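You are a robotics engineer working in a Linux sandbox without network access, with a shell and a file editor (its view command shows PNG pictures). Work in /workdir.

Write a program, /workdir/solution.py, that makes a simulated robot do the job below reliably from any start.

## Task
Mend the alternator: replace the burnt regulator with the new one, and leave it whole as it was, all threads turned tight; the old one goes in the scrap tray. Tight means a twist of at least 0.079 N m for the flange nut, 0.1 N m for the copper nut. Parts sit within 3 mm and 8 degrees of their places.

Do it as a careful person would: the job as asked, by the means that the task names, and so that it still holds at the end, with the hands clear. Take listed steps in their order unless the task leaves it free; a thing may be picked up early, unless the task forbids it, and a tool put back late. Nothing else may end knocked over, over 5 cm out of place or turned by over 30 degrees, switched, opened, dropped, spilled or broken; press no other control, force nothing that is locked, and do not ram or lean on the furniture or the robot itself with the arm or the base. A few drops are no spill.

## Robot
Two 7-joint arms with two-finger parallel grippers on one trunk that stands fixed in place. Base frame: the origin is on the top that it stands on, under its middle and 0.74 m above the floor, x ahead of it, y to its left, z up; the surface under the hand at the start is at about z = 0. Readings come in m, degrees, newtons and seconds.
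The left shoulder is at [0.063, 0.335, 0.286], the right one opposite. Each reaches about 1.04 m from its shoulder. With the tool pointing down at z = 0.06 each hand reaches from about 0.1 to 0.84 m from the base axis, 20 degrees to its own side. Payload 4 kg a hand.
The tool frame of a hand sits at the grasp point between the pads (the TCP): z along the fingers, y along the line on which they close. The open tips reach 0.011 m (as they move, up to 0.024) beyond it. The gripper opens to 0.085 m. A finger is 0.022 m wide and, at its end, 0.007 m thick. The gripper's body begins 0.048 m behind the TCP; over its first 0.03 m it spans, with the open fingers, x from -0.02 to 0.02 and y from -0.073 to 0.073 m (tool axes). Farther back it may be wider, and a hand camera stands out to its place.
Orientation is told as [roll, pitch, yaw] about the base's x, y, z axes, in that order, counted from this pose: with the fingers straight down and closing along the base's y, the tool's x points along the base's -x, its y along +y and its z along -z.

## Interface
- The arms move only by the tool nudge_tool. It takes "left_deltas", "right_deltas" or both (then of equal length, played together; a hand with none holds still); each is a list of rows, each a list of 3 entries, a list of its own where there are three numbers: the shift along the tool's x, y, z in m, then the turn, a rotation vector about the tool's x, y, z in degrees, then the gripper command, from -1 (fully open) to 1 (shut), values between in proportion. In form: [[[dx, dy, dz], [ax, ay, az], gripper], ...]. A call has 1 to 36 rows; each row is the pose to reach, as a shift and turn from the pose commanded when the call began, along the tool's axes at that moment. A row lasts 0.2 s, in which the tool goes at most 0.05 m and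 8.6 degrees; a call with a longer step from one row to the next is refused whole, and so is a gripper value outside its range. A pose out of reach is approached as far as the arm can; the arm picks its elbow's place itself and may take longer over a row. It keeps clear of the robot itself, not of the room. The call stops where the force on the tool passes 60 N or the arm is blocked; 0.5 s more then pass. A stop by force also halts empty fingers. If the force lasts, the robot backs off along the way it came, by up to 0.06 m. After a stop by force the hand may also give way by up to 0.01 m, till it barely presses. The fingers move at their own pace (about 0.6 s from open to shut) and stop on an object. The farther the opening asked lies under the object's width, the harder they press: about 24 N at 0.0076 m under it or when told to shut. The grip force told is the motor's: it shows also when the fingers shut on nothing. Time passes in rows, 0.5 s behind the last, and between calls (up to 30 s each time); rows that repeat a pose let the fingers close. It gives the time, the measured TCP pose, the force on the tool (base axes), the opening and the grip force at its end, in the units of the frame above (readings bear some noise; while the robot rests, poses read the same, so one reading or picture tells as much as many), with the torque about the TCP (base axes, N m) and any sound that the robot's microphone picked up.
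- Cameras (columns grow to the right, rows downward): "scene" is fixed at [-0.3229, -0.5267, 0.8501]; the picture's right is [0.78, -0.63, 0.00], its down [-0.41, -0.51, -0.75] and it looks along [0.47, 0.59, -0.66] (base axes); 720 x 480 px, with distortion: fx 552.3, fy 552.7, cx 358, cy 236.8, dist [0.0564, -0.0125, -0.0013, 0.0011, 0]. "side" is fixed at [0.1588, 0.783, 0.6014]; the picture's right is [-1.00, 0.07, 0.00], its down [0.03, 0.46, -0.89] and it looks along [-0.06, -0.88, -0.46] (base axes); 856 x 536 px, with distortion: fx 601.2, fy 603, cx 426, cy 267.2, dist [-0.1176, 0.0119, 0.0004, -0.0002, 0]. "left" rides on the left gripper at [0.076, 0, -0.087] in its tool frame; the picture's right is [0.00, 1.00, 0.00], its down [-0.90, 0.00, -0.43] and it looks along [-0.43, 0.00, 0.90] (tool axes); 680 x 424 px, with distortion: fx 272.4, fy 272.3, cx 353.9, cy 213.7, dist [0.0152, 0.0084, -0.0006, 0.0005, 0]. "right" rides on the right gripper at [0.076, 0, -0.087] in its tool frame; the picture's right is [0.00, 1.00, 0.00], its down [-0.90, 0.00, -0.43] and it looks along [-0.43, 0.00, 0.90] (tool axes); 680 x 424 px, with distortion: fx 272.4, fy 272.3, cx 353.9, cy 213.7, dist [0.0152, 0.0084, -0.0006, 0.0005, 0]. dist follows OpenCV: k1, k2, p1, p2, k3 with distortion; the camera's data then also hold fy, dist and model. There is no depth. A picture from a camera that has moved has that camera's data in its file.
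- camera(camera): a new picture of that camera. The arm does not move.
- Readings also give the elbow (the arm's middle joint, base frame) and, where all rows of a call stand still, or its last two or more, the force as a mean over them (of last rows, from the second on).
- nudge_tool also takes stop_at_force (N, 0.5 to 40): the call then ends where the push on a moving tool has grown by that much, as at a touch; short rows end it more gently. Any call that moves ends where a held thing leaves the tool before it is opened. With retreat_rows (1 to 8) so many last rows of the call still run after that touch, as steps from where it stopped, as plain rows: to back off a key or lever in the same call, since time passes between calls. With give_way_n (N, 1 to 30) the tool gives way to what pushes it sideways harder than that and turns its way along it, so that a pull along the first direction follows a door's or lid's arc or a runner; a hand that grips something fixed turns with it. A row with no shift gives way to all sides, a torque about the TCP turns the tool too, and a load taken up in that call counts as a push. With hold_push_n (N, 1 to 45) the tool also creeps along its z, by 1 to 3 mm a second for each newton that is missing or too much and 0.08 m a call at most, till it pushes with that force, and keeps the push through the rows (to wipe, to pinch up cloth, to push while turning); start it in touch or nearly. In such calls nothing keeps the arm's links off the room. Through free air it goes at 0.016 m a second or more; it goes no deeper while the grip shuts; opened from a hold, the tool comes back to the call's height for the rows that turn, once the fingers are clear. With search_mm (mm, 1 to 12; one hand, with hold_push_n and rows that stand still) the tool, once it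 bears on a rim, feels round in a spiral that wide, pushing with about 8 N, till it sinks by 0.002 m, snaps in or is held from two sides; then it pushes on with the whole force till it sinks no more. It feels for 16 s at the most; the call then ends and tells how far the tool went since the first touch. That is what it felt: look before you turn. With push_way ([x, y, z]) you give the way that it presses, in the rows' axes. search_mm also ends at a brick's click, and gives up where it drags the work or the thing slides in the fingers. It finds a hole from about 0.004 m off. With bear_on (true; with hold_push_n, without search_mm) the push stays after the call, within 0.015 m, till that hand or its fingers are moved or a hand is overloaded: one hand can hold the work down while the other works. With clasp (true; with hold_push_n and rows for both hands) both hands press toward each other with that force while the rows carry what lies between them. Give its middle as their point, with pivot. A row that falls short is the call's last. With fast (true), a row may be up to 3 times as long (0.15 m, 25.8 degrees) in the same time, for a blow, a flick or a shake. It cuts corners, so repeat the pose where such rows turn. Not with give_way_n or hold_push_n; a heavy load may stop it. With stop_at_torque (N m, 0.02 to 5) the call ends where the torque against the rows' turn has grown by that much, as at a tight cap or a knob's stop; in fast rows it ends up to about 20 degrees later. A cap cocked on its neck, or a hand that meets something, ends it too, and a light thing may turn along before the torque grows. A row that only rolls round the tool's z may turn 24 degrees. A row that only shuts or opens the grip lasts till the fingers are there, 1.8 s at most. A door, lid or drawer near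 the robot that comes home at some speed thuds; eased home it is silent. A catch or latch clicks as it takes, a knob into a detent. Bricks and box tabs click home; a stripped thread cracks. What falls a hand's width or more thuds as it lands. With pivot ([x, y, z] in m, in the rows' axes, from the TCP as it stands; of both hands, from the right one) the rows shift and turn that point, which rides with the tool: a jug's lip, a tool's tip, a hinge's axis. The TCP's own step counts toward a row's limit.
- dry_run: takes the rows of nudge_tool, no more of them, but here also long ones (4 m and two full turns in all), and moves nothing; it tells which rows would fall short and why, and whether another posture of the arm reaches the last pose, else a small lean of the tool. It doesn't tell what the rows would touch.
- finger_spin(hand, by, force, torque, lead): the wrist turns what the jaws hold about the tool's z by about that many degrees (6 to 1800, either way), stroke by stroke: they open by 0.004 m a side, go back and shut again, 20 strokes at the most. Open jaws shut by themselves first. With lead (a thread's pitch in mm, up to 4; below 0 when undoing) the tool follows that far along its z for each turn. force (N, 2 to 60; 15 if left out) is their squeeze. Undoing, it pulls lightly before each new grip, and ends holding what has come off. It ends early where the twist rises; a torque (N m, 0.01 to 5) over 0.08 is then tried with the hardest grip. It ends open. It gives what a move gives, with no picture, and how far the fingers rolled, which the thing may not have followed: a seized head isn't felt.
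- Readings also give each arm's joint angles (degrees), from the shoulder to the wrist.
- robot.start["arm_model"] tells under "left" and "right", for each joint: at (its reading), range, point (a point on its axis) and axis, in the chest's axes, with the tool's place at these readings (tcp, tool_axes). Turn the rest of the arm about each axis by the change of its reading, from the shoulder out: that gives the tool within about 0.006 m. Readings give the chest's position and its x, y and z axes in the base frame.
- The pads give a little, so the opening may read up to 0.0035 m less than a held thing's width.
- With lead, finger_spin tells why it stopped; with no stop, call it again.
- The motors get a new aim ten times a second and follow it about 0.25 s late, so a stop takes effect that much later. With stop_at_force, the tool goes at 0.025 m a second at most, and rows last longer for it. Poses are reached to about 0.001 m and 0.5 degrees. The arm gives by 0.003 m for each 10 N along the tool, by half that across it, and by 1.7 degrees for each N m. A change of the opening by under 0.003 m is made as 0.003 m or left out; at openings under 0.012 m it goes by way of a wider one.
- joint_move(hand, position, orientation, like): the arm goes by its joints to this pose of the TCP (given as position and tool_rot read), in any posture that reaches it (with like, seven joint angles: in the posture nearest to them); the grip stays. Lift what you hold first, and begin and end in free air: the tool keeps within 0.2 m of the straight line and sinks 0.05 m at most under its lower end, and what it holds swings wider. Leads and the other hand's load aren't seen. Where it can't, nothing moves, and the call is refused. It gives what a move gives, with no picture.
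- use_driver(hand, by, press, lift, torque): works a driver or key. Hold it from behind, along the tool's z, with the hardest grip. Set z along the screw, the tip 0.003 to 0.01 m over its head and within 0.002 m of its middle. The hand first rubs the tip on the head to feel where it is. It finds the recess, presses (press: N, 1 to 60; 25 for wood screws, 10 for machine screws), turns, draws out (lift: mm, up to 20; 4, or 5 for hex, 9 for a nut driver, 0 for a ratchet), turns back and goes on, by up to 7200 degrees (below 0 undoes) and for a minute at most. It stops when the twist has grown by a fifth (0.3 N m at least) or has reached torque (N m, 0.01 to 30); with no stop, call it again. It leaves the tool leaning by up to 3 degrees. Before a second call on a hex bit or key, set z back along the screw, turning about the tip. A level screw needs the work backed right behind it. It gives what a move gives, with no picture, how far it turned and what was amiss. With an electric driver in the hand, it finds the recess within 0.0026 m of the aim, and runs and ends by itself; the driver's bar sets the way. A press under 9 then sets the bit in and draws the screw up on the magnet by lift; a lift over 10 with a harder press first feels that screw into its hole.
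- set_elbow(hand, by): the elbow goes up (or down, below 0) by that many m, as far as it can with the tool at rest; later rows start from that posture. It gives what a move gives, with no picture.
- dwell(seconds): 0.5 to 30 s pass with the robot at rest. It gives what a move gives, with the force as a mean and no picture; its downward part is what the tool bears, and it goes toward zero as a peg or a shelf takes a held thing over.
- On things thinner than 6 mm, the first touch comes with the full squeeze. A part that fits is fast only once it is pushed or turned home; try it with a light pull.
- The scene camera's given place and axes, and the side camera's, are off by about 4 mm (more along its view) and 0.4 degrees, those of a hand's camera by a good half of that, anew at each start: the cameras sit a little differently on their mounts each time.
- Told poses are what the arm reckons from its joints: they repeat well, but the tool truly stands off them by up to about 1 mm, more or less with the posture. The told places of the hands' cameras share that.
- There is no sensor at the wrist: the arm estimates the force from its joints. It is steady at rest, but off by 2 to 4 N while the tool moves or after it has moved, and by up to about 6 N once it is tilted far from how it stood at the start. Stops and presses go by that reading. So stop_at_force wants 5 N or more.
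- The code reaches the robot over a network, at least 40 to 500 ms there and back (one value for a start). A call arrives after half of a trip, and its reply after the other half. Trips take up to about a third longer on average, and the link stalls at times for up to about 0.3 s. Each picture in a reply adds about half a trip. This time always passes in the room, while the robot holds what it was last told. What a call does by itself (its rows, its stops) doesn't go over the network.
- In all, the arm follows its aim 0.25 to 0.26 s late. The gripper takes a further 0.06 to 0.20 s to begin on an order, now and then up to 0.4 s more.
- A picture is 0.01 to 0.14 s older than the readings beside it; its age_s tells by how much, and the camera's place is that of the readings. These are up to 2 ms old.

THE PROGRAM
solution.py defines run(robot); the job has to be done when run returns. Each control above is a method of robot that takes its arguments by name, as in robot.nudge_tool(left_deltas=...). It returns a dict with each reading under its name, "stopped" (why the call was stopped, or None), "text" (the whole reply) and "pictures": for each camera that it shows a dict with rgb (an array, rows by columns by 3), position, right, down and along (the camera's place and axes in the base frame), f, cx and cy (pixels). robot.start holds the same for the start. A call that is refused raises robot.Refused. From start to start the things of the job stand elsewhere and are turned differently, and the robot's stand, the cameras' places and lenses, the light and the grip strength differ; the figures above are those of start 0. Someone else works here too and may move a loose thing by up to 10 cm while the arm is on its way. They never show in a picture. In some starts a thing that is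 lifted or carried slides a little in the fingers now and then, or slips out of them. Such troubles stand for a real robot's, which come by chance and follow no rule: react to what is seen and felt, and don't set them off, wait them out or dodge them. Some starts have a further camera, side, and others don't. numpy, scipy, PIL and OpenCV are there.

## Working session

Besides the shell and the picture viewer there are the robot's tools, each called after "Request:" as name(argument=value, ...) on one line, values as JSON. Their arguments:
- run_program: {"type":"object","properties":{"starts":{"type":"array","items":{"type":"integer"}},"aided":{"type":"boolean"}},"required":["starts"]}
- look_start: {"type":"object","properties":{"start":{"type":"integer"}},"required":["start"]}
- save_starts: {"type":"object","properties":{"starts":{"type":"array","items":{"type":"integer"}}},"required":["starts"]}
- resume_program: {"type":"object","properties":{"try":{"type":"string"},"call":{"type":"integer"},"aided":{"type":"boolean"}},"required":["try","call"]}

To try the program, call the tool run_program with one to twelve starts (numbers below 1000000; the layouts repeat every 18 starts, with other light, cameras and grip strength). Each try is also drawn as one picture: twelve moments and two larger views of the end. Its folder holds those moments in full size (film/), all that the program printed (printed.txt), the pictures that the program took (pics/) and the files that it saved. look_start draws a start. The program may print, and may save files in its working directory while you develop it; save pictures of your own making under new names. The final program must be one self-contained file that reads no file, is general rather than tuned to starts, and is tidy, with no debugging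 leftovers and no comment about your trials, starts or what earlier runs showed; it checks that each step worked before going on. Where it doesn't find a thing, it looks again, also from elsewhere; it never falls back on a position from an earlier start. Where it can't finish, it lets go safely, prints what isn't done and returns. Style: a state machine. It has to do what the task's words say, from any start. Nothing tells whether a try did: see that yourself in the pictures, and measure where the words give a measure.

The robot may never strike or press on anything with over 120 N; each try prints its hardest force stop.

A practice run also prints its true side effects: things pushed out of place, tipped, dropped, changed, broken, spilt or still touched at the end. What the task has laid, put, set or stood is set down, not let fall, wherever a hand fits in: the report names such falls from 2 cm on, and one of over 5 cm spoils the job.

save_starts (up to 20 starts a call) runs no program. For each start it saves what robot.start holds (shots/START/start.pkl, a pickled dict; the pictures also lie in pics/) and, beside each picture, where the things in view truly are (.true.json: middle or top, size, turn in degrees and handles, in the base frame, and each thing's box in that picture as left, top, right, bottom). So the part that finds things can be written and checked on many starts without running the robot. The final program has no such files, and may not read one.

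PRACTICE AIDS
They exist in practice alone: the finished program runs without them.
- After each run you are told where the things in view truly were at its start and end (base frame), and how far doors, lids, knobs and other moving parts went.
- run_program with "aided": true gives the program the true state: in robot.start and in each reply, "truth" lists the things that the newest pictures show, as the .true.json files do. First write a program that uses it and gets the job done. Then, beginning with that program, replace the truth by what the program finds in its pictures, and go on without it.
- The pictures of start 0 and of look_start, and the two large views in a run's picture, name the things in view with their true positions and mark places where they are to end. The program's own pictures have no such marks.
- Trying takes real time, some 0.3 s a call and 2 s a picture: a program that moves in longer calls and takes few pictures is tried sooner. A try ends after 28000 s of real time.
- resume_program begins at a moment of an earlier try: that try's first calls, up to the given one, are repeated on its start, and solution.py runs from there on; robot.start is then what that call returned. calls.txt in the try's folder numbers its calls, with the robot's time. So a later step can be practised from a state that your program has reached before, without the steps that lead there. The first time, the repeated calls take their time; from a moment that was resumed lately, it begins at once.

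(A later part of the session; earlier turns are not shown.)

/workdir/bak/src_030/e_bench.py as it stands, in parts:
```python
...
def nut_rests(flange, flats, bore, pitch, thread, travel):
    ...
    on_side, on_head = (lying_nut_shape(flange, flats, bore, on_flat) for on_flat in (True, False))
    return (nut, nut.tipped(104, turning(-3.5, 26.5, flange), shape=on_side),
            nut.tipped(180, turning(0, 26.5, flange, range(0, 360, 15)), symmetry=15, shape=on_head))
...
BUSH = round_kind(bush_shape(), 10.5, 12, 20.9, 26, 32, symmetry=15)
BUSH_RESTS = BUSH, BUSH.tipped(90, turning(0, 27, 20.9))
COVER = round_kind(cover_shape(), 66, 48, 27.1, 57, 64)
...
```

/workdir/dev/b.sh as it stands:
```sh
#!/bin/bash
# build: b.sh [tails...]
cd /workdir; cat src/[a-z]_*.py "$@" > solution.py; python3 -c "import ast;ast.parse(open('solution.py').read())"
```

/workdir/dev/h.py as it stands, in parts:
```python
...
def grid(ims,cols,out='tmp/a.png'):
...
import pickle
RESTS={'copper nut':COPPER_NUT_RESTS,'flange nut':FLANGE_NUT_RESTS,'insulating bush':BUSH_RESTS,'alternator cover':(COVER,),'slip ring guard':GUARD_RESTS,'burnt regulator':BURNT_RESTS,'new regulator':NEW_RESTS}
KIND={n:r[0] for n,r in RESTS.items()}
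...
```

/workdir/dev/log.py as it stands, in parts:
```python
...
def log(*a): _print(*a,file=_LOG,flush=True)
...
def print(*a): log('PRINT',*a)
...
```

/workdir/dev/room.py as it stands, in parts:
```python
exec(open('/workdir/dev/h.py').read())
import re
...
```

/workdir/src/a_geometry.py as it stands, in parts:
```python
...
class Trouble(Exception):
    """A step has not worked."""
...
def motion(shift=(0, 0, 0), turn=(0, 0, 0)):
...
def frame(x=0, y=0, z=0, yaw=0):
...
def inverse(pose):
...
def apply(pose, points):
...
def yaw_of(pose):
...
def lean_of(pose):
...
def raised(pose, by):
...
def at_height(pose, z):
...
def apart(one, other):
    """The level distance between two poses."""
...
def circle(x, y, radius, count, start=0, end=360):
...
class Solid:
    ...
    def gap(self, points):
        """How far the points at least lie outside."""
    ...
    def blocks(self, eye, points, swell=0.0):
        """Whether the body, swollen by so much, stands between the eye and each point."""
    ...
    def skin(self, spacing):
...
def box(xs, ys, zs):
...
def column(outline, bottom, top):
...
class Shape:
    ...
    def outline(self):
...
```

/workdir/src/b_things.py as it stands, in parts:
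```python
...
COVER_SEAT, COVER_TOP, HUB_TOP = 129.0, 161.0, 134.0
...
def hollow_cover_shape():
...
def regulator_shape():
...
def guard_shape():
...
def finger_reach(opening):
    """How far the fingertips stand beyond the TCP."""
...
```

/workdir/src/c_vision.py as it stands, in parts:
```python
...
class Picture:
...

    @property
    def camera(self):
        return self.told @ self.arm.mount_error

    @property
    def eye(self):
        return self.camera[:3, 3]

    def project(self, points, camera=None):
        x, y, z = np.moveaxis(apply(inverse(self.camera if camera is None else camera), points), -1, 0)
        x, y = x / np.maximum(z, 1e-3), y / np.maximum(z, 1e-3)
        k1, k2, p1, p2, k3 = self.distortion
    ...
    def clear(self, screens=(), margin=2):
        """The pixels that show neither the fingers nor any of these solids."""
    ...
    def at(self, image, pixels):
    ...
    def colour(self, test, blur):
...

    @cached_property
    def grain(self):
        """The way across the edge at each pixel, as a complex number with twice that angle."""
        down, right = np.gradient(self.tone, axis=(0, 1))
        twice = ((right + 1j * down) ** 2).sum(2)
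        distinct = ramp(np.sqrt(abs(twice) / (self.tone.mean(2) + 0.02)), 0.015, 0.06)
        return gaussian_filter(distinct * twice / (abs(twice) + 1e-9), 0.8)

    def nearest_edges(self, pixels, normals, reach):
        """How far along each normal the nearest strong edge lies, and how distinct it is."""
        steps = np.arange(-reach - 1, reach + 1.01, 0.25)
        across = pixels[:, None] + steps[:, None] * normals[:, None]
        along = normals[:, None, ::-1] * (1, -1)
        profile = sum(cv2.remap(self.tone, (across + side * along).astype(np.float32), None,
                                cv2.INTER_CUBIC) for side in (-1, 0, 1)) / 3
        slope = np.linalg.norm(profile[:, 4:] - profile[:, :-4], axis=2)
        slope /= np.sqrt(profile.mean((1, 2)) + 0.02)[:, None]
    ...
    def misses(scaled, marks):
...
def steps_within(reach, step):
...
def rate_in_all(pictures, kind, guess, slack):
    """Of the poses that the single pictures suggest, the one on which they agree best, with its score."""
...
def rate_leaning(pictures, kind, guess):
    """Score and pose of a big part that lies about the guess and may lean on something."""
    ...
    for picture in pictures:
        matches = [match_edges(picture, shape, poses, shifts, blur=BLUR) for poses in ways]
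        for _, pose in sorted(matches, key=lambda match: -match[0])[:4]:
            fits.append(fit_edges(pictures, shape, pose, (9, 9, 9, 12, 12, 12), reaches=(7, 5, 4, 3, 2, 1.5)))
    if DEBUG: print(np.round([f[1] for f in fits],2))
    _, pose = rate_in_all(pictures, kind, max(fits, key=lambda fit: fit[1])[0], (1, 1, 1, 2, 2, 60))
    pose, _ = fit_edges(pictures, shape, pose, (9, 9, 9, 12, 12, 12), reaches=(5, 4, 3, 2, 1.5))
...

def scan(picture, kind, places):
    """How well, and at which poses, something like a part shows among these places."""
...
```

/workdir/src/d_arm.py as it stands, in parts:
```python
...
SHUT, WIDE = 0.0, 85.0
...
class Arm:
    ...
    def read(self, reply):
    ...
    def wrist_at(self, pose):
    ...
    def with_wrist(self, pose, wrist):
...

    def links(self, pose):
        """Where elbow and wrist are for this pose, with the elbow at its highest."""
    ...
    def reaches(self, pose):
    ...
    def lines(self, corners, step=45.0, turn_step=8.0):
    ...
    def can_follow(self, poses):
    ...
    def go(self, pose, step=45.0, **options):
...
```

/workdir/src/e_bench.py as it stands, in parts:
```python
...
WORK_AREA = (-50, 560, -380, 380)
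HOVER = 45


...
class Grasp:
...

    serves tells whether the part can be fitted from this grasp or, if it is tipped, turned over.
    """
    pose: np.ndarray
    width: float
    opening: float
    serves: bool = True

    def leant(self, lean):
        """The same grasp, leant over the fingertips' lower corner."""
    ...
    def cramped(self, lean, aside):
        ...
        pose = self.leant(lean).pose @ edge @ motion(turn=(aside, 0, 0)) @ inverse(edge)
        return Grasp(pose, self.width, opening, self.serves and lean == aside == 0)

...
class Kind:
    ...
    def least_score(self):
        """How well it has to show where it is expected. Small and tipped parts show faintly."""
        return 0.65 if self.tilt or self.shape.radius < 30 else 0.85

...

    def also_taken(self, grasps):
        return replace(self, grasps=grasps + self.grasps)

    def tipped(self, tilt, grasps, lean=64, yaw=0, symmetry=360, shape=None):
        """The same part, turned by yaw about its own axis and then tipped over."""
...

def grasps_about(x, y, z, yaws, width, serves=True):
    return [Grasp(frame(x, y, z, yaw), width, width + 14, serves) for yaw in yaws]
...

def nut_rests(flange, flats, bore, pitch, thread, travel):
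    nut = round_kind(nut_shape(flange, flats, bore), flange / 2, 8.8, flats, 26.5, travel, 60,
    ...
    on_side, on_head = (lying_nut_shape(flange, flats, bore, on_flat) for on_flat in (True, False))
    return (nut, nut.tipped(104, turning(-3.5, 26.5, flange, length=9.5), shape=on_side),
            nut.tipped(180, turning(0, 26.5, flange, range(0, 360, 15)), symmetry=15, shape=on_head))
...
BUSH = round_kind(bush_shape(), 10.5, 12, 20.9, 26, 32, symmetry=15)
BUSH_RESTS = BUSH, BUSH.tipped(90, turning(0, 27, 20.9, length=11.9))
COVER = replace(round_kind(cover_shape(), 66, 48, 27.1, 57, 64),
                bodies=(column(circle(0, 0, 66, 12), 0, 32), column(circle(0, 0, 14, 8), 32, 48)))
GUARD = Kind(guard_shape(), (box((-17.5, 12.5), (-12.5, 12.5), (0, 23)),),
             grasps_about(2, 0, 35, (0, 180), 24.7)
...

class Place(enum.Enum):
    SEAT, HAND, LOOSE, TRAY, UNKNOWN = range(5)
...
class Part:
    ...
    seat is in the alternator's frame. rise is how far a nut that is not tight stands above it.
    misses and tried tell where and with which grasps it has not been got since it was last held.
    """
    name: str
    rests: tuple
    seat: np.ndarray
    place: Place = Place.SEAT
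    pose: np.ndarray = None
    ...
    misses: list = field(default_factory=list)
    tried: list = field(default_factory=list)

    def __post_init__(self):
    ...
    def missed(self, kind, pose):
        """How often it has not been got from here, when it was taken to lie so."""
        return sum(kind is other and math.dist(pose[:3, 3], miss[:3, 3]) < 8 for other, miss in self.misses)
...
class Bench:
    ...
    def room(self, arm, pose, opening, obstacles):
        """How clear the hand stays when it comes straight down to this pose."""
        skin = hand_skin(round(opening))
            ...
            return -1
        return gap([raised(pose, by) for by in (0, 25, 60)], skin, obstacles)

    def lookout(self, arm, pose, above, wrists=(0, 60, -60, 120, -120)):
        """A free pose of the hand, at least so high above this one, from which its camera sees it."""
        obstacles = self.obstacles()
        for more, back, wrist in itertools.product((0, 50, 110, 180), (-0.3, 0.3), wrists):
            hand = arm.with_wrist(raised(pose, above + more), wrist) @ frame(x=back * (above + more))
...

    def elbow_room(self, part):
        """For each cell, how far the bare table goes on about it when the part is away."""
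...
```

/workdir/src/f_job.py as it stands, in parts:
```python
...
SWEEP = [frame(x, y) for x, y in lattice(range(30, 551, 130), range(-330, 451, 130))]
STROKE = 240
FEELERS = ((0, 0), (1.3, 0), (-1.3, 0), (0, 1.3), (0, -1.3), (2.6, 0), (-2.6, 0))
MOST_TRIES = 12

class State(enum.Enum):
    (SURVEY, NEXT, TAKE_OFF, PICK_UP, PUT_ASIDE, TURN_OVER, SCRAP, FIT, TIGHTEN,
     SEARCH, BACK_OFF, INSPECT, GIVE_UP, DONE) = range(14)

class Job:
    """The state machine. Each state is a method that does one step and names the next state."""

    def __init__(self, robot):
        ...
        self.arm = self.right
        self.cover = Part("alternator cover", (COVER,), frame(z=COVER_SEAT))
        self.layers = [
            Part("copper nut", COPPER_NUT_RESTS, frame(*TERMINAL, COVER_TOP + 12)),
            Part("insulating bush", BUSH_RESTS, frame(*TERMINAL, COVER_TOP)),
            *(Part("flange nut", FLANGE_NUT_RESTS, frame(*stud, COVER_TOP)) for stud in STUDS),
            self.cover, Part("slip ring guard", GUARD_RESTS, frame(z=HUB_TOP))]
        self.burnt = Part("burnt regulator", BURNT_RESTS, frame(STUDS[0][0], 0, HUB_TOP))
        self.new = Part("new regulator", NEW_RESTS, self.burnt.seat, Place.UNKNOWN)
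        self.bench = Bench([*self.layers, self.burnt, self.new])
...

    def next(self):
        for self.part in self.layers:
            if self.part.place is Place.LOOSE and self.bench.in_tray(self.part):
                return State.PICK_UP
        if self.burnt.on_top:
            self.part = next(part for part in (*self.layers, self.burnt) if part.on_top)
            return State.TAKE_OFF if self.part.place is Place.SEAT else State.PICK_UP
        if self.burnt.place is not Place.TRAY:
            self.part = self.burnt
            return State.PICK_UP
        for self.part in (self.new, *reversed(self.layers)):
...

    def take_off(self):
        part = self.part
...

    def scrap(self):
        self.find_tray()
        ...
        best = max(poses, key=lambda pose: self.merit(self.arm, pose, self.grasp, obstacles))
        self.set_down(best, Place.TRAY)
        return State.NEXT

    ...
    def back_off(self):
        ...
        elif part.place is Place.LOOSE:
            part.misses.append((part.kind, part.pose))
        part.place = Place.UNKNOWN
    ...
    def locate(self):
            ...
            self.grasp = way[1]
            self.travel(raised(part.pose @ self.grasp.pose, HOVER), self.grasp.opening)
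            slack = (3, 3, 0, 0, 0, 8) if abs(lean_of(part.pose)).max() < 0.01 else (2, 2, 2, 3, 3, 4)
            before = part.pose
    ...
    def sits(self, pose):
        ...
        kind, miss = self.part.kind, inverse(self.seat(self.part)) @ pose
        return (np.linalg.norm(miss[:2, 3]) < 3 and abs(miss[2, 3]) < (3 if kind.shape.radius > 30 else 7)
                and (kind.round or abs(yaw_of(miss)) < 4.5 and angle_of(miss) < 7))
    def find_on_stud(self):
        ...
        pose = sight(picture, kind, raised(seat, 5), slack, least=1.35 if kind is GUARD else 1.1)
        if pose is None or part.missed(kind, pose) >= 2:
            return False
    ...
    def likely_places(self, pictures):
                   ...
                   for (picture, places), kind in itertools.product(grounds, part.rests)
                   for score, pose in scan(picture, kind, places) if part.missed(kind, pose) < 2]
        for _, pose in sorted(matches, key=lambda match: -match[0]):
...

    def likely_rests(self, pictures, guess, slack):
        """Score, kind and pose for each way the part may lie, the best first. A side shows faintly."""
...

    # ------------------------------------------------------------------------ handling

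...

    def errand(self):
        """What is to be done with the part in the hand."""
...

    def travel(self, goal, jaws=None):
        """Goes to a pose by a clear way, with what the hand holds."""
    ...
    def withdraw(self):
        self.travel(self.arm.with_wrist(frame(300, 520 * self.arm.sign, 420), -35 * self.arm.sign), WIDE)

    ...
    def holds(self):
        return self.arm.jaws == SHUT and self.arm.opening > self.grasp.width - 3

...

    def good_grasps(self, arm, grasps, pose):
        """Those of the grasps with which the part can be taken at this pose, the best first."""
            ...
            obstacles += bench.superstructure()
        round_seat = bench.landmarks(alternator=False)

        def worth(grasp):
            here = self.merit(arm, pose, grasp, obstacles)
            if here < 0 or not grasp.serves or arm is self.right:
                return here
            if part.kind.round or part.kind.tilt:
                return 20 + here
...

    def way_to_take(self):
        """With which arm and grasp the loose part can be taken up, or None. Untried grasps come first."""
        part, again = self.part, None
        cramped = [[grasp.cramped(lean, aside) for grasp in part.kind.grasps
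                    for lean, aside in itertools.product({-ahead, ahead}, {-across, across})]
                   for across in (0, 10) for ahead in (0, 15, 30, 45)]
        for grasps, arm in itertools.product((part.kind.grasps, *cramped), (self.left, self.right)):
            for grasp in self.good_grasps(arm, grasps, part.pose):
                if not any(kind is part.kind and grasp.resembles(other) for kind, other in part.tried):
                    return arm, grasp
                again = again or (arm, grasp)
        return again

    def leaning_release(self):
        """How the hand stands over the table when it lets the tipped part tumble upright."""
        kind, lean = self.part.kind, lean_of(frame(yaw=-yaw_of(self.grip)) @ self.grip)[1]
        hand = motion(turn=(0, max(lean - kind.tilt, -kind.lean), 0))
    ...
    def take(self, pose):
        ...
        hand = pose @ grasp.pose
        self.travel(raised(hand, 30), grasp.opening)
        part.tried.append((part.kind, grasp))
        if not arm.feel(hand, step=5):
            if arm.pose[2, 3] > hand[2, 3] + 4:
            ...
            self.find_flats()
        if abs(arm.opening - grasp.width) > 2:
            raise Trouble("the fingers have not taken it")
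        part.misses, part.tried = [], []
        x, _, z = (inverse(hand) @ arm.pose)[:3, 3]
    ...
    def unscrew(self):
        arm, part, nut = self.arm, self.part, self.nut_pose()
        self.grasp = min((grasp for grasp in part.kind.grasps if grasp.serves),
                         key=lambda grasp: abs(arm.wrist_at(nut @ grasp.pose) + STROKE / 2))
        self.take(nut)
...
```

```bash
cd /workdir; python3 - <<'E'
import sys; sys.path.insert(0,'dev'); from ed import sub
sub('src/c_vision.py',
 ("blur=BLUR","blur=2.5"),("    if DEBUG: print(np.round([f[1] for f in fits],2))\n",""),
 ("    @cached_property\n    def grain",'''    def tinted(self, test, shape, middles):
        """Whether the colour shows where the shape's middle would be, for each of these points."""
        pixel = np.median(np.linalg.norm(middles - self.eye, axis=1)) / self.focus[0]
        return self.at(self.colour(test, 0.35 * shape.radius / pixel), self.project(middles)) > 0.3

    @cached_property
    def grain'''),
 (("def scan(picture","    tiles = "),'''def scan(picture, kind, colour, places):
    """How well, and at which poses, something like a part shows among these places."""
    busy, middles = picture.clear() & (cv2.blur(abs(picture.grain), (15, 15)) > 0.08), places + kind.shape.middle
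    shown = picture.at(busy | kind.big, picture.project(middles)) & picture.tinted(colour, kind.shape, middles)
    places, found = places[shown], []
'''))
sub('src/a_geometry.py',
 ("    @property\n    def radius(self):",'''    @property
    def middle(self):
        return np.array([0, 0, self.outline[:, 2].max() / 2])

    @property
    def radius(self):'''))
sub('src/e_bench.py',
 ("    def leant(self, lean):",'''    @property
    def least(self):
        """The least opening at which it holds. From a grasp that only moves it, a part may turn."""
        return self.width - 3 if self.serves else 0.5 * self.width

    def leant(self, lean):'''),
 ("    @property\n    def least_score",'''    @property
    def big(self):
        return self.shape.radius > 30

    @property
    def least_score'''),
 ("return 0.65 if self.tilt or self.shape.radius < 30 else 0.85","return 0.85 if self.big and not self.tilt else 0.65"),
 (("    def also_taken","    def tipped"),'''    @cached_property
    def other_grasps(self):
        """Grasps all over it that only serve to move it."""
        shape, grasps = self.shape, []
        points = np.vstack([shape.outline, *(apply(shape.pose, solid.skin(3)) for solid in shape.solids)])
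        for yaw, x in itertools.product(range(0, 360, 15), steps_within(shape.radius - 4, 7)):
            hand = frame(yaw=yaw) @ frame(x=x)
            along, across, up = apply(inverse(hand), points).T
            tips = up[abs(along) < 11].max(initial=20.5) - 18
            whole, inner = (across[(abs(along) < half) & (up > tips)] for half in (11, 7))
            if len(inner) and (width := np.ptp(whole)) < min(60, np.ptp(inner) + 1.5):
                pose = hand @ frame(0, whole.min() + width / 2, tips + finger_reach(width))
                grasps.append(Grasp(pose, width, width + 12, serves=False))
        return grasps

'''),
 (("def grasps_about","def nut_rests"),'''def grasps_about(x, z, width, yaws):
    return [Grasp(frame(x, 0, z, yaw), width, width + 14) for yaw in yaws]


def turning(x, z, width, yaws=(0,), lean=0):
    """Grasps of a tipped part at x, from which it can be turned over."""
    return [replace(grasp, pose=grasp.pose @ frame(x=0 if lean else 6)).leant(lean)
            for grasp in grasps_about(x, z, width, yaws)]


def round_kind(shape, radius, height, width, grip_height, travel, symmetry=360, **more):
    grasps = grasps_about(0, grip_height, width, range(30, 390, 60 if symmetry == 60 else 15))
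    return Kind(shape, (column(circle(0, 0, radius, 12), 0, height),), grasps, travel, symmetry, **more)


'''),
 ("turning(-3.5, 26.5, flange, length=9.5)","turning(-3.5, 26.5, flange)"),
 ("turning(0, 27, 20.9, length=11.9)","turning(0, 27, 20.9)"),
 (("GUARD = Kind","class Place"),'''COVER_RESTS = COVER, COVER.tipped(
    180, [Grasp(frame(z=52, yaw=yaw) @ frame(y=-63), 3, 20) for yaw in range(0, 360, 15)],
    shape=hollow_cover_shape())
GUARD = Kind(guard_shape(), (box((-17.5, 12.5), (-12.5, 12.5), (0, 23)),), grasps_about(2, 35, 24.7, (0, 180)), 27)
GUARD_RESTS = (GUARD, GUARD.tipped(61, turning(0, 27, 24.7), yaw=180),
               GUARD.tipped(90, turning(0, 28, 24.7, lean=26)),
               GUARD.tipped(180, turning(-2.5, 29, 24.7, lean=26)))
REGULATOR = Kind(
    regulator_shape(), (box((-29.4, 16.5), (-21.6, 21.6), (0, 22)), box((-6.4, 6.4), (-46.4, 46.4), (0, 24))),
    grasps_about(-20, 25, 43.9, (0, 180)), 45)
BURNT_RESTS = REGULATOR, REGULATOR.tipped(180, [])
NEW_RESTS = REGULATOR, REGULATOR.tipped(180, turning(0, 28, 46, (0, 180), lean=45), lean=76, yaw=90)


'''),
 ("    misses and tried tell where and with which grasps it has not been got since it was last held.\n","    misses tells as which kind, where and with which grasp it has not been got since it was last held.\n"),
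 ("    name: str\n    rests: tuple\n","    name: str\n    colour: object\n    rests: tuple\n"),
 ("    tried: list = field(default_factory=list)\n",""),
 (('        """How often it has not','    @property\n    def look_height'),'''        """The grasps with which it has not been got from here, when it was taken to lie so."""
        return [grasp for other, place, grasp in self.misses
                if kind is other and math.dist(pose[:3, 3], place[:3, 3]) < 8]

'''),
 ("    @property\n    def on_top",'''    @property
    def leans(self):
        return abs(lean_of(self.pose)).max() > 0.01

    @property
    def astray(self):
        """Whether it lies about otherwise than upright on the table."""
        return self.place is Place.LOOSE and bool(self.kind.tilt or self.leans or self.pose[2, 3] > 1)

    @property
    def on_top'''),
 ('when it comes straight down to this pose','when it comes to this pose along its fingers'),
 ("gap([raised(pose, by) for by in (0, 25, 60)], skin, obstacles)","gap([pose, *(raised(pose @ frame(z=APPROACH), by) for by in (0, 30))], skin, obstacles)"),
 ("HOVER = 45\n","HOVER, APPROACH = 45, 30\n"),
 (("        obstacles = self.obstacles()\n        for more, back","    def elbow_room"),'''        obstacles, spot = self.obstacles(), pose[None, :3, 3] + (0, 0, 8)
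        screens = [solid for solid in obstacles if solid.gap(spot) > 8]
        for hidden, more, back, wrist in itertools.product((False, True), (0, 50, 110, 180), (-0.3, 0.3), wrists):
            hand = arm.with_wrist(raised(pose, above + more), wrist) @ frame(x=back * (above + more))
            eye = (hand @ arm.mount)[:3, 3]
            if (arm.reaches(hand) and over_table(hand[:3, 3])
                    and (hidden or not any(solid.blocks(eye, spot) for solid in screens))
                    and gap([hand, raised(hand, 40)], hand_skin(WIDE), obstacles) >= 15):
                return hand
        return None

'''))
sub('src/d_arm.py',
 ("    def links(self, pose):",'''    @property
    def aside(self):
        """A pose that is out of the other arm's way."""
        return self.with_wrist(frame(300, 520 * self.sign, 420), -35 * self.sign)

    def links(self, pose):'''))
sub('src/f_job.py',
 ("STROKE = 240\n","MEETING = frame(380, 0, 440)\nSTROKE = 240\n"),
 ("MOST_TRIES = 12","MOST_TRIES = 14"),
 (("    (SURVEY, NEXT","\n\nclass Job"),"    (SURVEY, NEXT, TAKE_OFF, PICK_UP, PUT_ASIDE, TURN_OVER, HAND_OVER, SCRAP, FIT, TIGHTEN,\n     SEARCH, BACK_OFF, INSPECT, GIVE_UP, DONE) = range(15)\n"),
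 ('Part("alternator cover", (COVER,),','Part("alternator cover", dark, COVER_RESTS,'),
 ('"copper nut", COP','"copper nut", copper, COP'),('"insulating bush", BUSH','"insulating bush", red, BUSH'),
 ('"flange nut", FLA','"flange nut", grey, FLA'),('"slip ring guard", GUA','"slip ring guard", grey, GUA'),
 ('Part("burnt regulator", BUR','Part("burnt regulator", dark, BUR'),('Part("new regulator", NEW','Part("new regulator", blue, NEW'),
 (("    def next(self):","    def take_off"),'''    def next(self):
        for self.part in self.layers:
            if self.part.astray and self.way_to_take():
                return State.PICK_UP
        self.part = self.due()
        if self.part is None:
            return State.INSPECT
        return State.TAKE_OFF if self.part.place is Place.SEAT else State.PICK_UP

'''),
 ("    def scrap(self):",'''    def hand_over(self):
        """Turns the overturned cover up: one hand holds it on edge, and the other takes it by its hub."""
        giver, part, grasp = self.arm, self.part, COVER.grasps[0]
        taker = self.right if giver is self.left else self.left
        self.travel(MEETING)
        giver.go(MEETING @ motion(turn=(-90 * giver.sign, 0, 0)))
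        self.check_hold()
        cover = giver.pose @ inverse(self.grip) @ part.kind.shape.pose
        hand = motion(apply(cover @ grasp.pose, (0, 0, 3)), (-90 * taker.sign, 0, 0))
        if taker.go(hand @ frame(z=70)) and taker.feel(hand, step=5):
            taker.set_jaws(SHUT)
        if abs(taker.opening - grasp.width) < 2:
            self.arm, part.kind, self.grip = taker, COVER, inverse(cover) @ taker.pose
            self.grasp = replace(grasp, pose=self.grip)
        free = giver if self.arm is taker else taker
        free.set_jaws(grasp.opening)
        free.play(free.lines([free.aim, free.aim @ frame(z=70), free.aside]))
        self.arm.go(MEETING)
        if part.kind is not COVER:
            raise Trouble("the other hand has not taken it")
        return State.PUT_ASIDE

    def scrap(self):'''),
 ("        self.set_down(best, Place.TRAY)\n","        if self.merit(self.arm, best, self.grasp, obstacles) < 0:\n            return State.PUT_ASIDE\n        self.set_down(best, Place.TRAY)\n"),
 ("part.misses.append((part.kind, part.pose))","part.misses.append((part.kind, part.pose, self.grasp))"),
 ("self.travel(raised(part.pose @ self.grasp.pose, HOVER), self.grasp.opening)","self.travel(part.pose @ self.grasp.pose @ frame(z=HOVER), self.grasp.opening)"),
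 ("slack = (3, 3, 0, 0, 0, 8) if abs(lean_of(part.pose)).max() < 0.01 else (2, 2, 2, 3, 3, 4)","slack = (2, 2, 1, 2, 2, 4) if part.leans else (3, 3, 0, 0, 0, 8)"),
 ("(3 if kind.shape.radius > 30 else 7)","(3 if kind.big else 7)"),
 ("part.missed(kind, pose) >= 2:","len(part.missed(kind, pose)) >= 2:"),
 ("for score, pose in scan(picture, kind, places) if part.missed(kind, pose) < 2]","for score, pose in scan(picture, kind, part.colour, places)\n                   if len(part.missed(kind, pose)) < 3]"),
 (("    def likely_rests","    # ------------------------------------------------------------------------ handling"),'''    def likely_rests(self, pictures, guess, leaning=False):
        """Score, kind and pose for each way the part may lie, the best first. A side shows faintly."""
        part, ways = self.part, []
        slack = (2.5, 2.5, 0, 0, 0, 60) if guess[2, 3] != HUB_TOP else (3, 3, 5, 6, 6, 60)
        for kind in part.rests:
            score, pose = rate_in_all(pictures, kind, guess, slack)
            if leaning:
                better, leant = rate_leaning(pictures, kind, guess)
                score, pose = (better, leant) if better > score + 0.1 else (score, pose)
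            middle, on_side = apply(pose, [kind.shape.middle]), 0 < kind.tilt < 180 and not kind.round
            if any(picture.tinted(part.colour, kind.shape, middle) for picture in pictures):
                ways.append((score + 0.2 * (on_side - len(part.missed(kind, pose))), kind, pose))
        return sorted(ways, key=lambda way: -way[0])

    def recognise(self, guess):
        """Looks closely, from up to three sides, whether the lost part lies here, and how."""
        part, bench, pictures, ways = self.part, self.bench, [], []
        arm = self.use(self.right if bench.lookout(self.left, guess, part.look_height) is None else self.left)
        for wrists in ((0, 40, -40), (120, 80), (-120, -80)):
            if picture := self.view_if_possible(bench.lookout(arm, guess, part.look_height, wrists)):
                pictures.append(picture)
                ways = self.likely_rests(pictures, guess)
                doubt = max([1.1] + [way[0] for way in ways[1:]]) + 0.25
                if not ways or not (0.45 if part.kind.big else 0.7) <= ways[0][0] <= doubt:
                    break
        if ways and part.kind.big and len(pictures) > 1 and ways[0][0] < 1.35:
            ways = self.likely_rests(pictures, guess, leaning=True)
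        if not ways:
            return False
        score, kind, pose = ways[0]
        least = 0.95 if kind.big else 0.75 if bench.was_bare(pose) else 1.15
        if score < least or not bench.vacant(part, pose[None, :3, 3]):
            return False
        part.kind, part.pose, part.place = kind, pose, Place.LOOSE
        if part is self.burnt and bench.in_tray(part) and self.way_to_take() is None:
            part.place = Place.TRAY
        return True

'''),
 (("    def errand","    def travel"),'''    def due(self):
        """The part whose turn it is to come off or to go on, or None."""
        if self.burnt.on_top:
            return next(part for part in (*self.layers, self.burnt) if part.on_top)
        if self.burnt.place is not Place.TRAY:
            return self.burnt
        return next((part for part in (self.new, *reversed(self.layers))
                     if part.place is not Place.SEAT or part.rise is not None), None)

    def errand(self):
        """What is to be done with the part in the hand."""
        if self.part is self.burnt:
            return State.SCRAP if self.arm is self.left else State.PUT_ASIDE
        if self.grasp.serves and self.part is self.cover and self.part.kind.tilt:
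            return State.HAND_OVER
        if not self.grasp.serves or self.arm is self.right:
            return State.PUT_ASIDE
        if self.part.kind.tilt:
            return State.TURN_OVER
        return State.FIT if self.part is self.due() else State.PUT_ASIDE

'''),
 ("self.travel(self.arm.with_wrist(frame(300, 520 * self.arm.sign, 420), -35 * self.arm.sign), WIDE)","self.travel(self.arm.aside, WIDE)"),
 ("self.arm.opening > self.grasp.width - 3","self.arm.opening > self.grasp.least"),
 ("    def good_grasps(self, arm, grasps, pose):","    def good_grasps(self, arm, grasps, pose, least=0):"),
 ("            if here < 0 or not grasp.serves or arm is self.right:\n                return here\n","            if here < least:\n                return -1\n            if not grasp.serves or arm is self.right:\n                return here\n"),
 (("        part, again = self.part, None","    def leaning_release"),'''        part, again = self.part, None
        plain, tried = part.kind.grasps + part.kind.other_grasps, part.missed(part.kind, part.pose)
        cramped = [[grasp.cramped(lean, aside) for grasp in plain
                    for lean, aside in itertools.product({-ahead, ahead}, {-across, across})]
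                   for across in (0, 10) for ahead in (0, 15, 30, 45)]
        choices = (part.kind.grasps, plain, *cramped)
        for least, grasps, arm in itertools.product((6, 0), choices, (self.left, self.right)):
            for grasp in self.good_grasps(arm, grasps, part.pose, least):
                if not any(map(grasp.resembles, tried)):
                    return arm, grasp
                again = again or (arm, grasp)
        return again

'''),
 ("        self.travel(raised(hand, 30), grasp.opening)\n        part.tried.append((part.kind, grasp))\n","        self.travel(hand @ frame(z=APPROACH), grasp.opening)\n"),
 ("        if abs(arm.opening - grasp.width) > 2:\n","        if not grasp.least + 1 < arm.opening < grasp.width + 2:\n"),
 ("part.misses, part.tried = [], []","part.misses = []"),
 ("min((grasp for grasp in part.kind.grasps if grasp.serves),\n                         key=lambda grasp: abs(arm.wrist_at(nut @ grasp.pose) + STROKE / 2))","min(part.kind.grasps, key=lambda grasp: abs(arm.wrist_at(nut @ grasp.pose) + STROKE / 2))"),
)
sub('dev/h.py',("'alternator cover':(COVER,)","'alternator cover':COVER_RESTS"))
E
python3 - <<'E'
exec(open('/workdir/dev/h.py').read())
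ims=[]
for n,R in RESTS.items():
    for k in R:
        t=time.time(); G=k.other_grasps; print(n,k.tilt,len(k.grasps),len(G),'w',np.unique(np.round([g.width for g in G])),'z',np.unique(np.round([g.pose[2,3] for g in G])),'%.2f'%(time.time()-t))
        sc=95/(k.shape.radius+12); M=np.zeros((200,200,3),np.uint8); uv=lambda p:(p[:,:2]*sc+100).round().astype(np.int32)
        for g in G:
            for s in (-1,1): cv2.polylines(M,[uv(apply(g.pose,[(-11,s*g.width/2,0),(11,s*g.width/2,0)]))],False,(0,140,0))
        for u in uv(k.shape.outline): M[u[1],u[0]]=255
        ims.append(M)
grid(ims,6)
E
```

```text
copper nut 0.0 6 72 w [13.] z [26.] 0.00
copper nut 104 1 62 w [11. 13. 15. 17. 18.] z [26.] 0.01
copper nut 180 24 72 w [17.] z [26.] 0.01
flange nut 0.0 6 24 w [10.] z [26.] 0.00
flange nut 104 1 60 w [11. 12. 14. 15.] z [26.] 0.01
flange nut 180 24 24 w [14.] z [26.] 0.00
insulating bush 0.0 24 72 w [21.] z [26.] 0.01
insulating bush 90 1 56 w [12. 15. 17. 21. 23. 24.] z [26. 27.] 0.01
alternator cover 0.0 24 0 w [] z [] 0.04
alternator cover 180 24 0 w [] z [] 0.05
slip ring guard 0.0 2 64 w [25. 26. 29. 30. 31.] z [28. 29.] 0.01
slip ring guard 61 1 80 w [25. 26. 27. 28. 29. 30. 32. 34.] z [29. 32. 33.] 0.01
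slip ring guard 90 1 70 w [23. 24. 25. 27. 29. 30. 32. 33. 34.] z [26. 34. 35.] 0.01
slip ring guard 180 1 60 w [10. 12. 14. 18. 20. 22. 24. 25.] z [29.] 0.01
burnt regulator 0.0 2 90 w [13. 14. 15. 21. 26. 35. 41. 43. 44. 45. 46. 48. 55. 56.] z [24. 25. 26. 29. 30.] 0.03
burnt regulator 180 0 74 w [13. 14. 15. 21. 26. 42. 43. 44. 46. 48. 55.] z [25. 27. 28. 29. 30.] 0.03
new regulator 0.0 2 90 w [13. 14. 15. 21. 26. 35. 41. 43. 44. 45. 46. 48. 55. 56.] z [24. 25. 26. 29. 30.] 0.00
new regulator 180 2 74 w [13. 14. 15. 21. 26. 42. 43. 44. 46. 48. 55.] z [25. 27. 28. 29. 30.] 0.03
```

View /workdir/tmp/a.png

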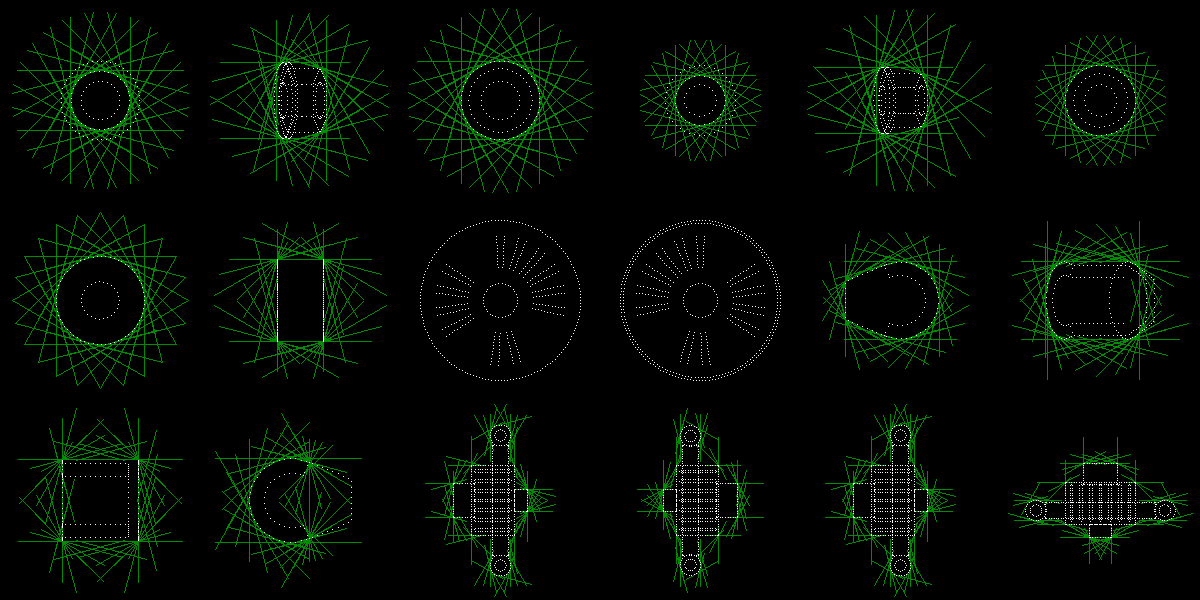

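```bash
cd /workdir; python3 - <<'E'
import sys; sys.path.insert(0,'dev'); from ed import sub
sub('src/e_bench.py',
 ("    serves tells whether the part can be fitted from this grasp or, if it is tipped, turned over.\n","    serves tells whether the part can be fitted from this grasp or, if it is tipped, turned over.\n    flaw grows as it holds the part off its middle or askew.\n"),
 ("    serves: bool = True\n","    serves: bool = True\n    flaw: float = 0.0\n"),
 ("        return Grasp(pose, self.width, opening, self.serves and lean == aside == 0)","        return replace(self, pose=pose, opening=opening, serves=self.serves and lean == aside == 0)"),
 ("for half in (11, 7))","for half in (13, 7))"),
 ("                grasps.append(Grasp(pose, width, width + 12, serves=False))","                flaw = apart(pose, frame()) / 5 + 4 * abs(math.sin(math.radians(2 * yaw))) * (not self.round)\n                grasps.append(Grasp(pose, width, width + 12, False, flaw))"),
)
sub('src/f_job.py',
 (("        round_seat = bench","    def way_to_take"),'''        round_seat, worths = bench.landmarks(alternator=False), {}
        for grasp in grasps:
            here, bonus = self.merit(arm, pose, grasp, obstacles), 0
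            if grasp.serves and arm is self.left:
                turns_freely = part.kind.round or part.kind.tilt
                there = 0 if turns_freely else self.merit(arm, self.seat(part), grasp, round_seat)
                bonus = 20 + 2 * there if there >= 0 else 0
            if here >= least and (bonus or not grasp.serves or arm is self.right):
                worths[grasp] = here + bonus - grasp.flaw
        return sorted(worths, key=worths.get, reverse=True)

'''))
E
sed -n '/def good_grasps/,/def leaning_release/p' src/f_job.py; cat dev/tip.py
```

```text
    def good_grasps(self, arm, grasps, pose, least=0):
        """Those of the grasps with which the part can be taken at this pose, the best first."""
        part, bench = self.part, self.bench
        obstacles = bench.obstacles(but=part, alternator=not part.on_top)
        astray = inverse(self.seat(part)) @ pose
        if part.on_top and (apart(astray, frame()) > 5 or not part.kind.round and angle_of(astray) > 10):
            obstacles += bench.superstructure()
        round_seat, worths = bench.landmarks(alternator=False), {}
        for grasp in grasps:
            here, bonus = self.merit(arm, pose, grasp, obstacles), 0
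            if grasp.serves and arm is self.left:
                turns_freely = part.kind.round or part.kind.tilt
                there = 0 if turns_freely else self.merit(arm, self.seat(part), grasp, round_seat)
                bonus = 20 + 2 * there if there >= 0 else 0
            if here >= least and (bonus or not grasp.serves or arm is self.right):
                worths[grasp] = here + bonus - grasp.flaw
        return sorted(worths, key=worths.get, reverse=True)

    def way_to_take(self):
        """With which arm and grasp the loose part can be taken up, or None. Untried grasps come first."""
        part, again = self.part, None
        plain, tried = part.kind.grasps + part.kind.other_grasps, part.missed(part.kind, part.pose)
        cramped = [[grasp.cramped(lean, aside) for grasp in plain
                    for lean, aside in itertools.product({-ahead, ahead}, {-across, across})]
                   for across in (0, 10) for ahead in (0, 15, 30, 45)]
        choices = (part.kind.grasps, plain, *cramped)
        for least, grasps, arm in itertools.product((6, 0), choices, (self.left, self.right)):
            for grasp in self.good_grasps(arm, grasps, part.pose, least):
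                if not any(map(grasp.resembles, tried)):
                    return arm, grasp
                again = again or (arm, grasp)
        return again

    def leaning_release(self):


# dev: let each part fall with a lean, then have the program recover it at once
_rng=np.random.default_rng()
class TipJob(Job):
    tips=collections.Counter(); fails=0; lost=set(); N=2
    def tip(self):
        part,arm=self.part,self.arm; self.tips[part]+=1; self.fails=0
        big=part.rests[0] is REGULATOR
        hand=motion((0,0,_rng.uniform(130,170) if big else _rng.uniform(50,70)),(0,-(_rng.uniform(35,50) if big else _rng.uniform(70,85)),0))
        self.bench.kept_free=[]
        pose=self.turning_spot(Grasp(hand,self.grasp.width,self.grasp.width+24,False))
        *way,up=arm.righting(pose@hand); self.travel(up); arm.lean(way[::-1]); arm.go(pose@hand)
        arm.set_jaws(self.grasp.width+24); arm.robot.dwell(seconds=1.5)
        part.pose,part.place=pose,Place.UNKNOWN; arm.play(arm.righting(arm.aim))
        t=truth_of(arm.robot.last,part.name,pose); log('TIP',part.name,P4(pose),t and (t['centre'],t['tilt']))
        return State.SEARCH
    def wants(self): return self.tips[self.part]<self.N and self.part is not self.cover and self.arm is self.left and self.grasp.serves and not self.part.kind.tilt
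    def put_aside(self): return self.tip() if self.wants() else Job.put_aside(self)
    def scrap(self): return self.tip() if self.wants() else Job.scrap(self)
    def fit(self):
        if self.wants(): return self.tip()
        return State.DONE
    def next(self):
        p=self.part
        if p is not None and p not in self.lost and p is not self.cover and p.place is Place.LOOSE and self.tips[p] and (p.kind.tilt or self.tips[p]<self.N or self.state0=='SEARCH'): return State.PICK_UP
        if self.burnt in self.lost: self.burnt.place=Place.TRAY
        if self.new in self.lost: return State.DONE
        return Job.next(self)
    def run(self):
        state=State.SURVEY; self.state0=None
        while state is not State.DONE:
            try:
                new=self.step(state)
            except (Trouble,self.arm.robot.Refused) as e:
                print(self.part and self.part.name,e); new=State.BACK_OFF
            if state is not State.NEXT: self.state0=state.name
            if new is State.SEARCH:
                self.fails+=1+2*(state is State.BACK_OFF and self.state1=='SEARCH')
                if self.fails>7:
                    log('NOTE LOST',self.part.name); self.lost.add(self.part); self.part.place=Place.LOOSE; self.part.pose=frame(900,0,0); self.fails=0; new=State.NEXT
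            self.state1=state.name; state=new
DevJob=TipJob
```

```bash
cd /workdir; python3 - <<'E'
import sys; sys.path.insert(0,'dev'); from ed import sub
sub('src/f_job.py',
 ("        choices = (part.kind.grasps, plain, *cramped)\n        for least, grasps, arm in itertools.product((6, 0), choices, (self.left, self.right)):",
  "        leasts, choices = (6, 0) if part.astray else (0,), (part.kind.grasps, plain, *cramped)\n        for least, grasps, arm in itertools.product(leasts, choices, (self.left, self.right)):"))
E
cat > dev/kin.py <<'E'


class KinJob(Job):
    def run(self):
        self.step(State.SURVEY); self.part=self.cover
        self.check_hold=lambda:None
        for arm in (self.left,self.right):
            self.use(arm); self.cover.kind=COVER_RESTS[1]; self.grasp=COVER_RESTS[1].grasps[0]; self.grip=self.grasp.pose
            try: self.step(State.HAND_OVER)
            except Trouble as e: print(e)
        a=self.use(self.right)
        for spot,wrist in (((0,200),0),((0,200),90),((0,200),-90),((120,190),-90)):
            try:
                self.travel(a.with_wrist(frame(*spot,200),wrist),35); a.go(at_height(a.aim,60)); way=np.array([60,330])-spot; way=way/np.linalg.norm(way)
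                for k in range(16):
                    goal=frame(*(5*way))@a.aim; g=gap([goal],hand_skin(35),[column(circle(60,330,58,12),0,340)]); dry=a.can_follow([goal])
                    if g<-3: break
                    ok=a.go(goal,touching=True); log('PED',spot,wrist,'gap %.0f'%g,dry,ok,'miss %.1f'%apart(a.pose,goal),a.stopped)
                    if not ok: break
                a.go(frame(*spot,200,yaw_of(a.aim)))
            except Trouble as e: print(e)
DevJob=KinJob
E
dev/b.sh dev/log.py dev/kin.py
```

```text
(no output)
```

Request:
run_program(starts=[139], aided=true)

```text
start 139: the program ran to its end; ended at 157 s after 94 calls; force stops 0; side effects: none; picture: runs/034_start139/film.png
truly, at the start (base frame, m): new regulator middle [0.11, -0.121, 0.012], turned -138.0 degrees; slip ring guard middle [0.198, 0.07, 0.146], turned -90.0 degrees; alternator cover middle [0.2, 0.07, 0.153], turned -90.0 degrees; insulating bush middle [0.235, 0.1, 0.167], turned -90.0 degrees; flange nut middle [0.174, 0.11, 0.165], turned -90.0 degrees; flange nut middle [0.174, 0.03, 0.165], turned -90.0 degrees; copper nut middle [0.235, 0.1, 0.177], turned -90.0 degrees; burnt regulator middle [0.167, 0.07, 0.146], turned -90.0 degrees; scrap top [0.289, -0.16, 0.004], turned -92.0 degrees; alternator leaflet middle [0.491, 0.019, 0.133], turned -86.0 degrees; scrap tray middle [0.289, -0.16, 0.015], turned -92.0 degrees; bearing cap middle [0.435, -0.26, 0.01], turned -92.0 degrees
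truly, at the end (base frame, m): new regulator middle [0.11, -0.121, 0.012], turned -138.0 degrees; slip ring guard middle [0.198, 0.07, 0.146], turned -90.0 degrees; alternator cover middle [0.2, 0.07, 0.153], turned -90.0 degrees; insulating bush middle [0.235, 0.1, 0.167], turned -90.0 degrees; flange nut middle [0.174, 0.11, 0.165], turned -90.0 degrees; flange nut middle [0.174, 0.03, 0.165], turned -90.0 degrees; copper nut middle [0.235, 0.1, 0.177], turned -90.0 degrees; burnt regulator middle [0.167, 0.07, 0.146], turned -90.0 degrees; scrap top [0.289, -0.16, 0.004], turned -92.0 degrees; alternator leaflet middle [0.491, 0.019, 0.133], turned -86.0 degrees; scrap tray middle [0.289, -0.16, 0.015], turned -92.0 degrees
end HAND_OVER alternator cover 157
```

```bash
cd /workdir; sed -n '/HAND_OVER/,$p' runs/034_start139/log.txt | sed 's/gf=.*q=/q=/; s/ T abs.*tilt 0//' | cut -c1-190 | grep -v "^  [0-9]* .* r 2 " | head -70
```

```text
STATE HAND_OVER alternator cover 180 call 26 t 42 cpu 12
  28 [58] l 32 [379.6   0.3 440.6  -0.1] w=85.1 q=[42, 22, -8, 55, 3, 104, -48]  
  29 [61] l 13 [379.7  -0.2 440.3  -0.2] w=85.1 q=[3, 18, -1, 124, -93, 88, 52]  
  30 [64] r 13 [ 379.8 -134.3  377.    -0.4] w=85.1 q=[-16, 28, 5, 125, -73, 101, 65]  
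  31 [68] r 15 [379.2 -64.3 377.8   0. ] w=85.1 q=[-8, 26, 1, 128, -83, 94, 65]  
  32 [70] r 1 [379.4 -64.4 377.8   0.2] w=0.0 q=[-8, 27, 1, 128, -83, 94, 65]  
  33 [71] r 1 [379.4 -64.4 377.6   0.2] w=41.6 q=[-8, 27, 1, 128, -83, 94, 65]  
  34 [75] r 14 [ 300.3 -520.4  419.4   -3.4] w=41.6 q=[-22, -1, 16, 87, 0, 94, 35]  
  35 [78] l 13 [379.5  -0.2 440.2   0.2] w=85.1 q=[41, 22, -8, 55, 3, 103, -48]  
PRINT the other hand has not taken it
  37 [83] l 19 [300.9 520.6 419.7   3.2] w=85.1 q=[-3, -2, 34, 88, 1, 94, 34]  
STATE HAND_OVER alternator cover 180 call 37 t 83 cpu 12
  39 [87] r 19 [379.7   0.6 439.5   0.2] w=41.6 q=[31, 24, -27, 55, 11, 104, -54]  
  40 [91] r 13 [379.8  -0.2 440.2  -0.3] w=41.6 q=[-18, 20, -27, 124, -91, 79, 52]  
  41 [94] l 13 [380.1 133.9 504.   -0.1] w=85.1 q=[4, 13, 28, 116, -79, 112, 41]  
  42 [98] l 16 [380.6  63.2 503.7  -0.1] w=85.1 q=[12, 11, 23, 119, -86, 101, 39]  
  43 [100] l 1 [380.5  63.4 503.7  -0.1] w=0.0 q=[12, 11, 23, 119, -86, 101, 39]  
  44 [101] l 1 [380.6  63.4 503.6  -0.1] w=41.6 q=[12, 11, 23, 119, -86, 101, 39]  
  45 [104] l 14 [299.8 520.  420.    3.4] w=41.6 q=[-5, -2, 33, 88, 1, 94, 34]  
  46 [108] r 13 [380.3   0.7 440.8  -0.3] w=41.6 q=[31, 24, -28, 55, 11, 104, -54]  
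PRINT the other hand has not taken it
  48 [113] r 21 [ -0.3 198.7 199.5  96.6] w=35.7 q=[72, 44, -48, 76, 32, 74, -24]  
  49 [114] r 5 [ -1.3 198.1 172.2  96.7] w=35.7 q=[72, 45, -46, 79, 33, 70, -25]  ['right hand out of reach, approached as far as the arm can: row 1 (row 1: the arm would meet the other arm;
  dry right hand would fall short: row 1 (row 1: the arm would meet the other arm; short by 0.005 m and 0.0 degrees; no clear posture reaches the last pose from here; it does with the tool t
  53 [119] r 17 [   0.4  199.6  199.5 -173.6] w=35.7 q=[66, 52, -67, 76, 47, 82, 57]  
  54 [121] r 5 [   0.2  199.8   59.7 -173.6] w=35.7 q=[66, 62, -60, 85, 56, 66, 50]  
PED (0, 200) 90 gap 13 True True miss 0.5 None
PED (0, 200) 90 gap 8 True True miss 0.2 None
PED (0, 200) 90 gap 4 True True miss 0.2 None
PED (0, 200) 90 gap -1 True True miss 0.3 None
  64 [128] r 5 [   0.   200.   201.2 -173.6] w=35.7 q=[66, 52, -67, 76, 47, 82, 57]  
  66 [135] r 29 [ -0.2 200.5 199.9   6.4] w=35.7 q=[81, 38, -27, 76, 18, 70, -103]  
  67 [136] r 5 [  0.7 200.1  59.6   6.5] w=35.7 q=[83, 48, -23, 86, 23, 51, -107]  
PED (0, 200) -90 gap 12 True True miss 0.9 None
PED (0, 200) -90 gap 8 True True miss 0.3 None
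PED (0, 200) -90 gap 4 True True miss 0.4 None
PED (0, 200) -90 gap -1 True True miss 0.4 None
  77 [143] r 5 [ -0.6 199.8 200.1   6.5] w=35.7 q=[82, 38, -26, 76, 17, 69, -102]  
  79 [146] r 10 [120.6 190.2 199.4  -6.4] w=35.7 q=[69, 36, -24, 79, 15, 68, -101]  
  80 [148] r 5 [120.  190.2  59.6  -6.4] w=35.7 q=[72, 47, -19, 88, 19, 48, -104]  
PED (120, 190) -90 gap 21 True True miss 0.3 None
PED (120, 190) -90 gap 16 True True miss 0.6 None
PED (120, 190) -90 gap 11 True True miss 0.5 None
PED (120, 190) -90 gap 7 True True miss 0.5 None
PED (120, 190) -90 gap 2 True True miss 0.4 None
PED (120, 190) -90 gap -3 True True miss 0.3 None
  94 [157] r 5 [120.  190.1 200.4  -6.4] w=35.7 q=[70, 36, -23, 79, 14, 68, -101]  
END t 157.2
```

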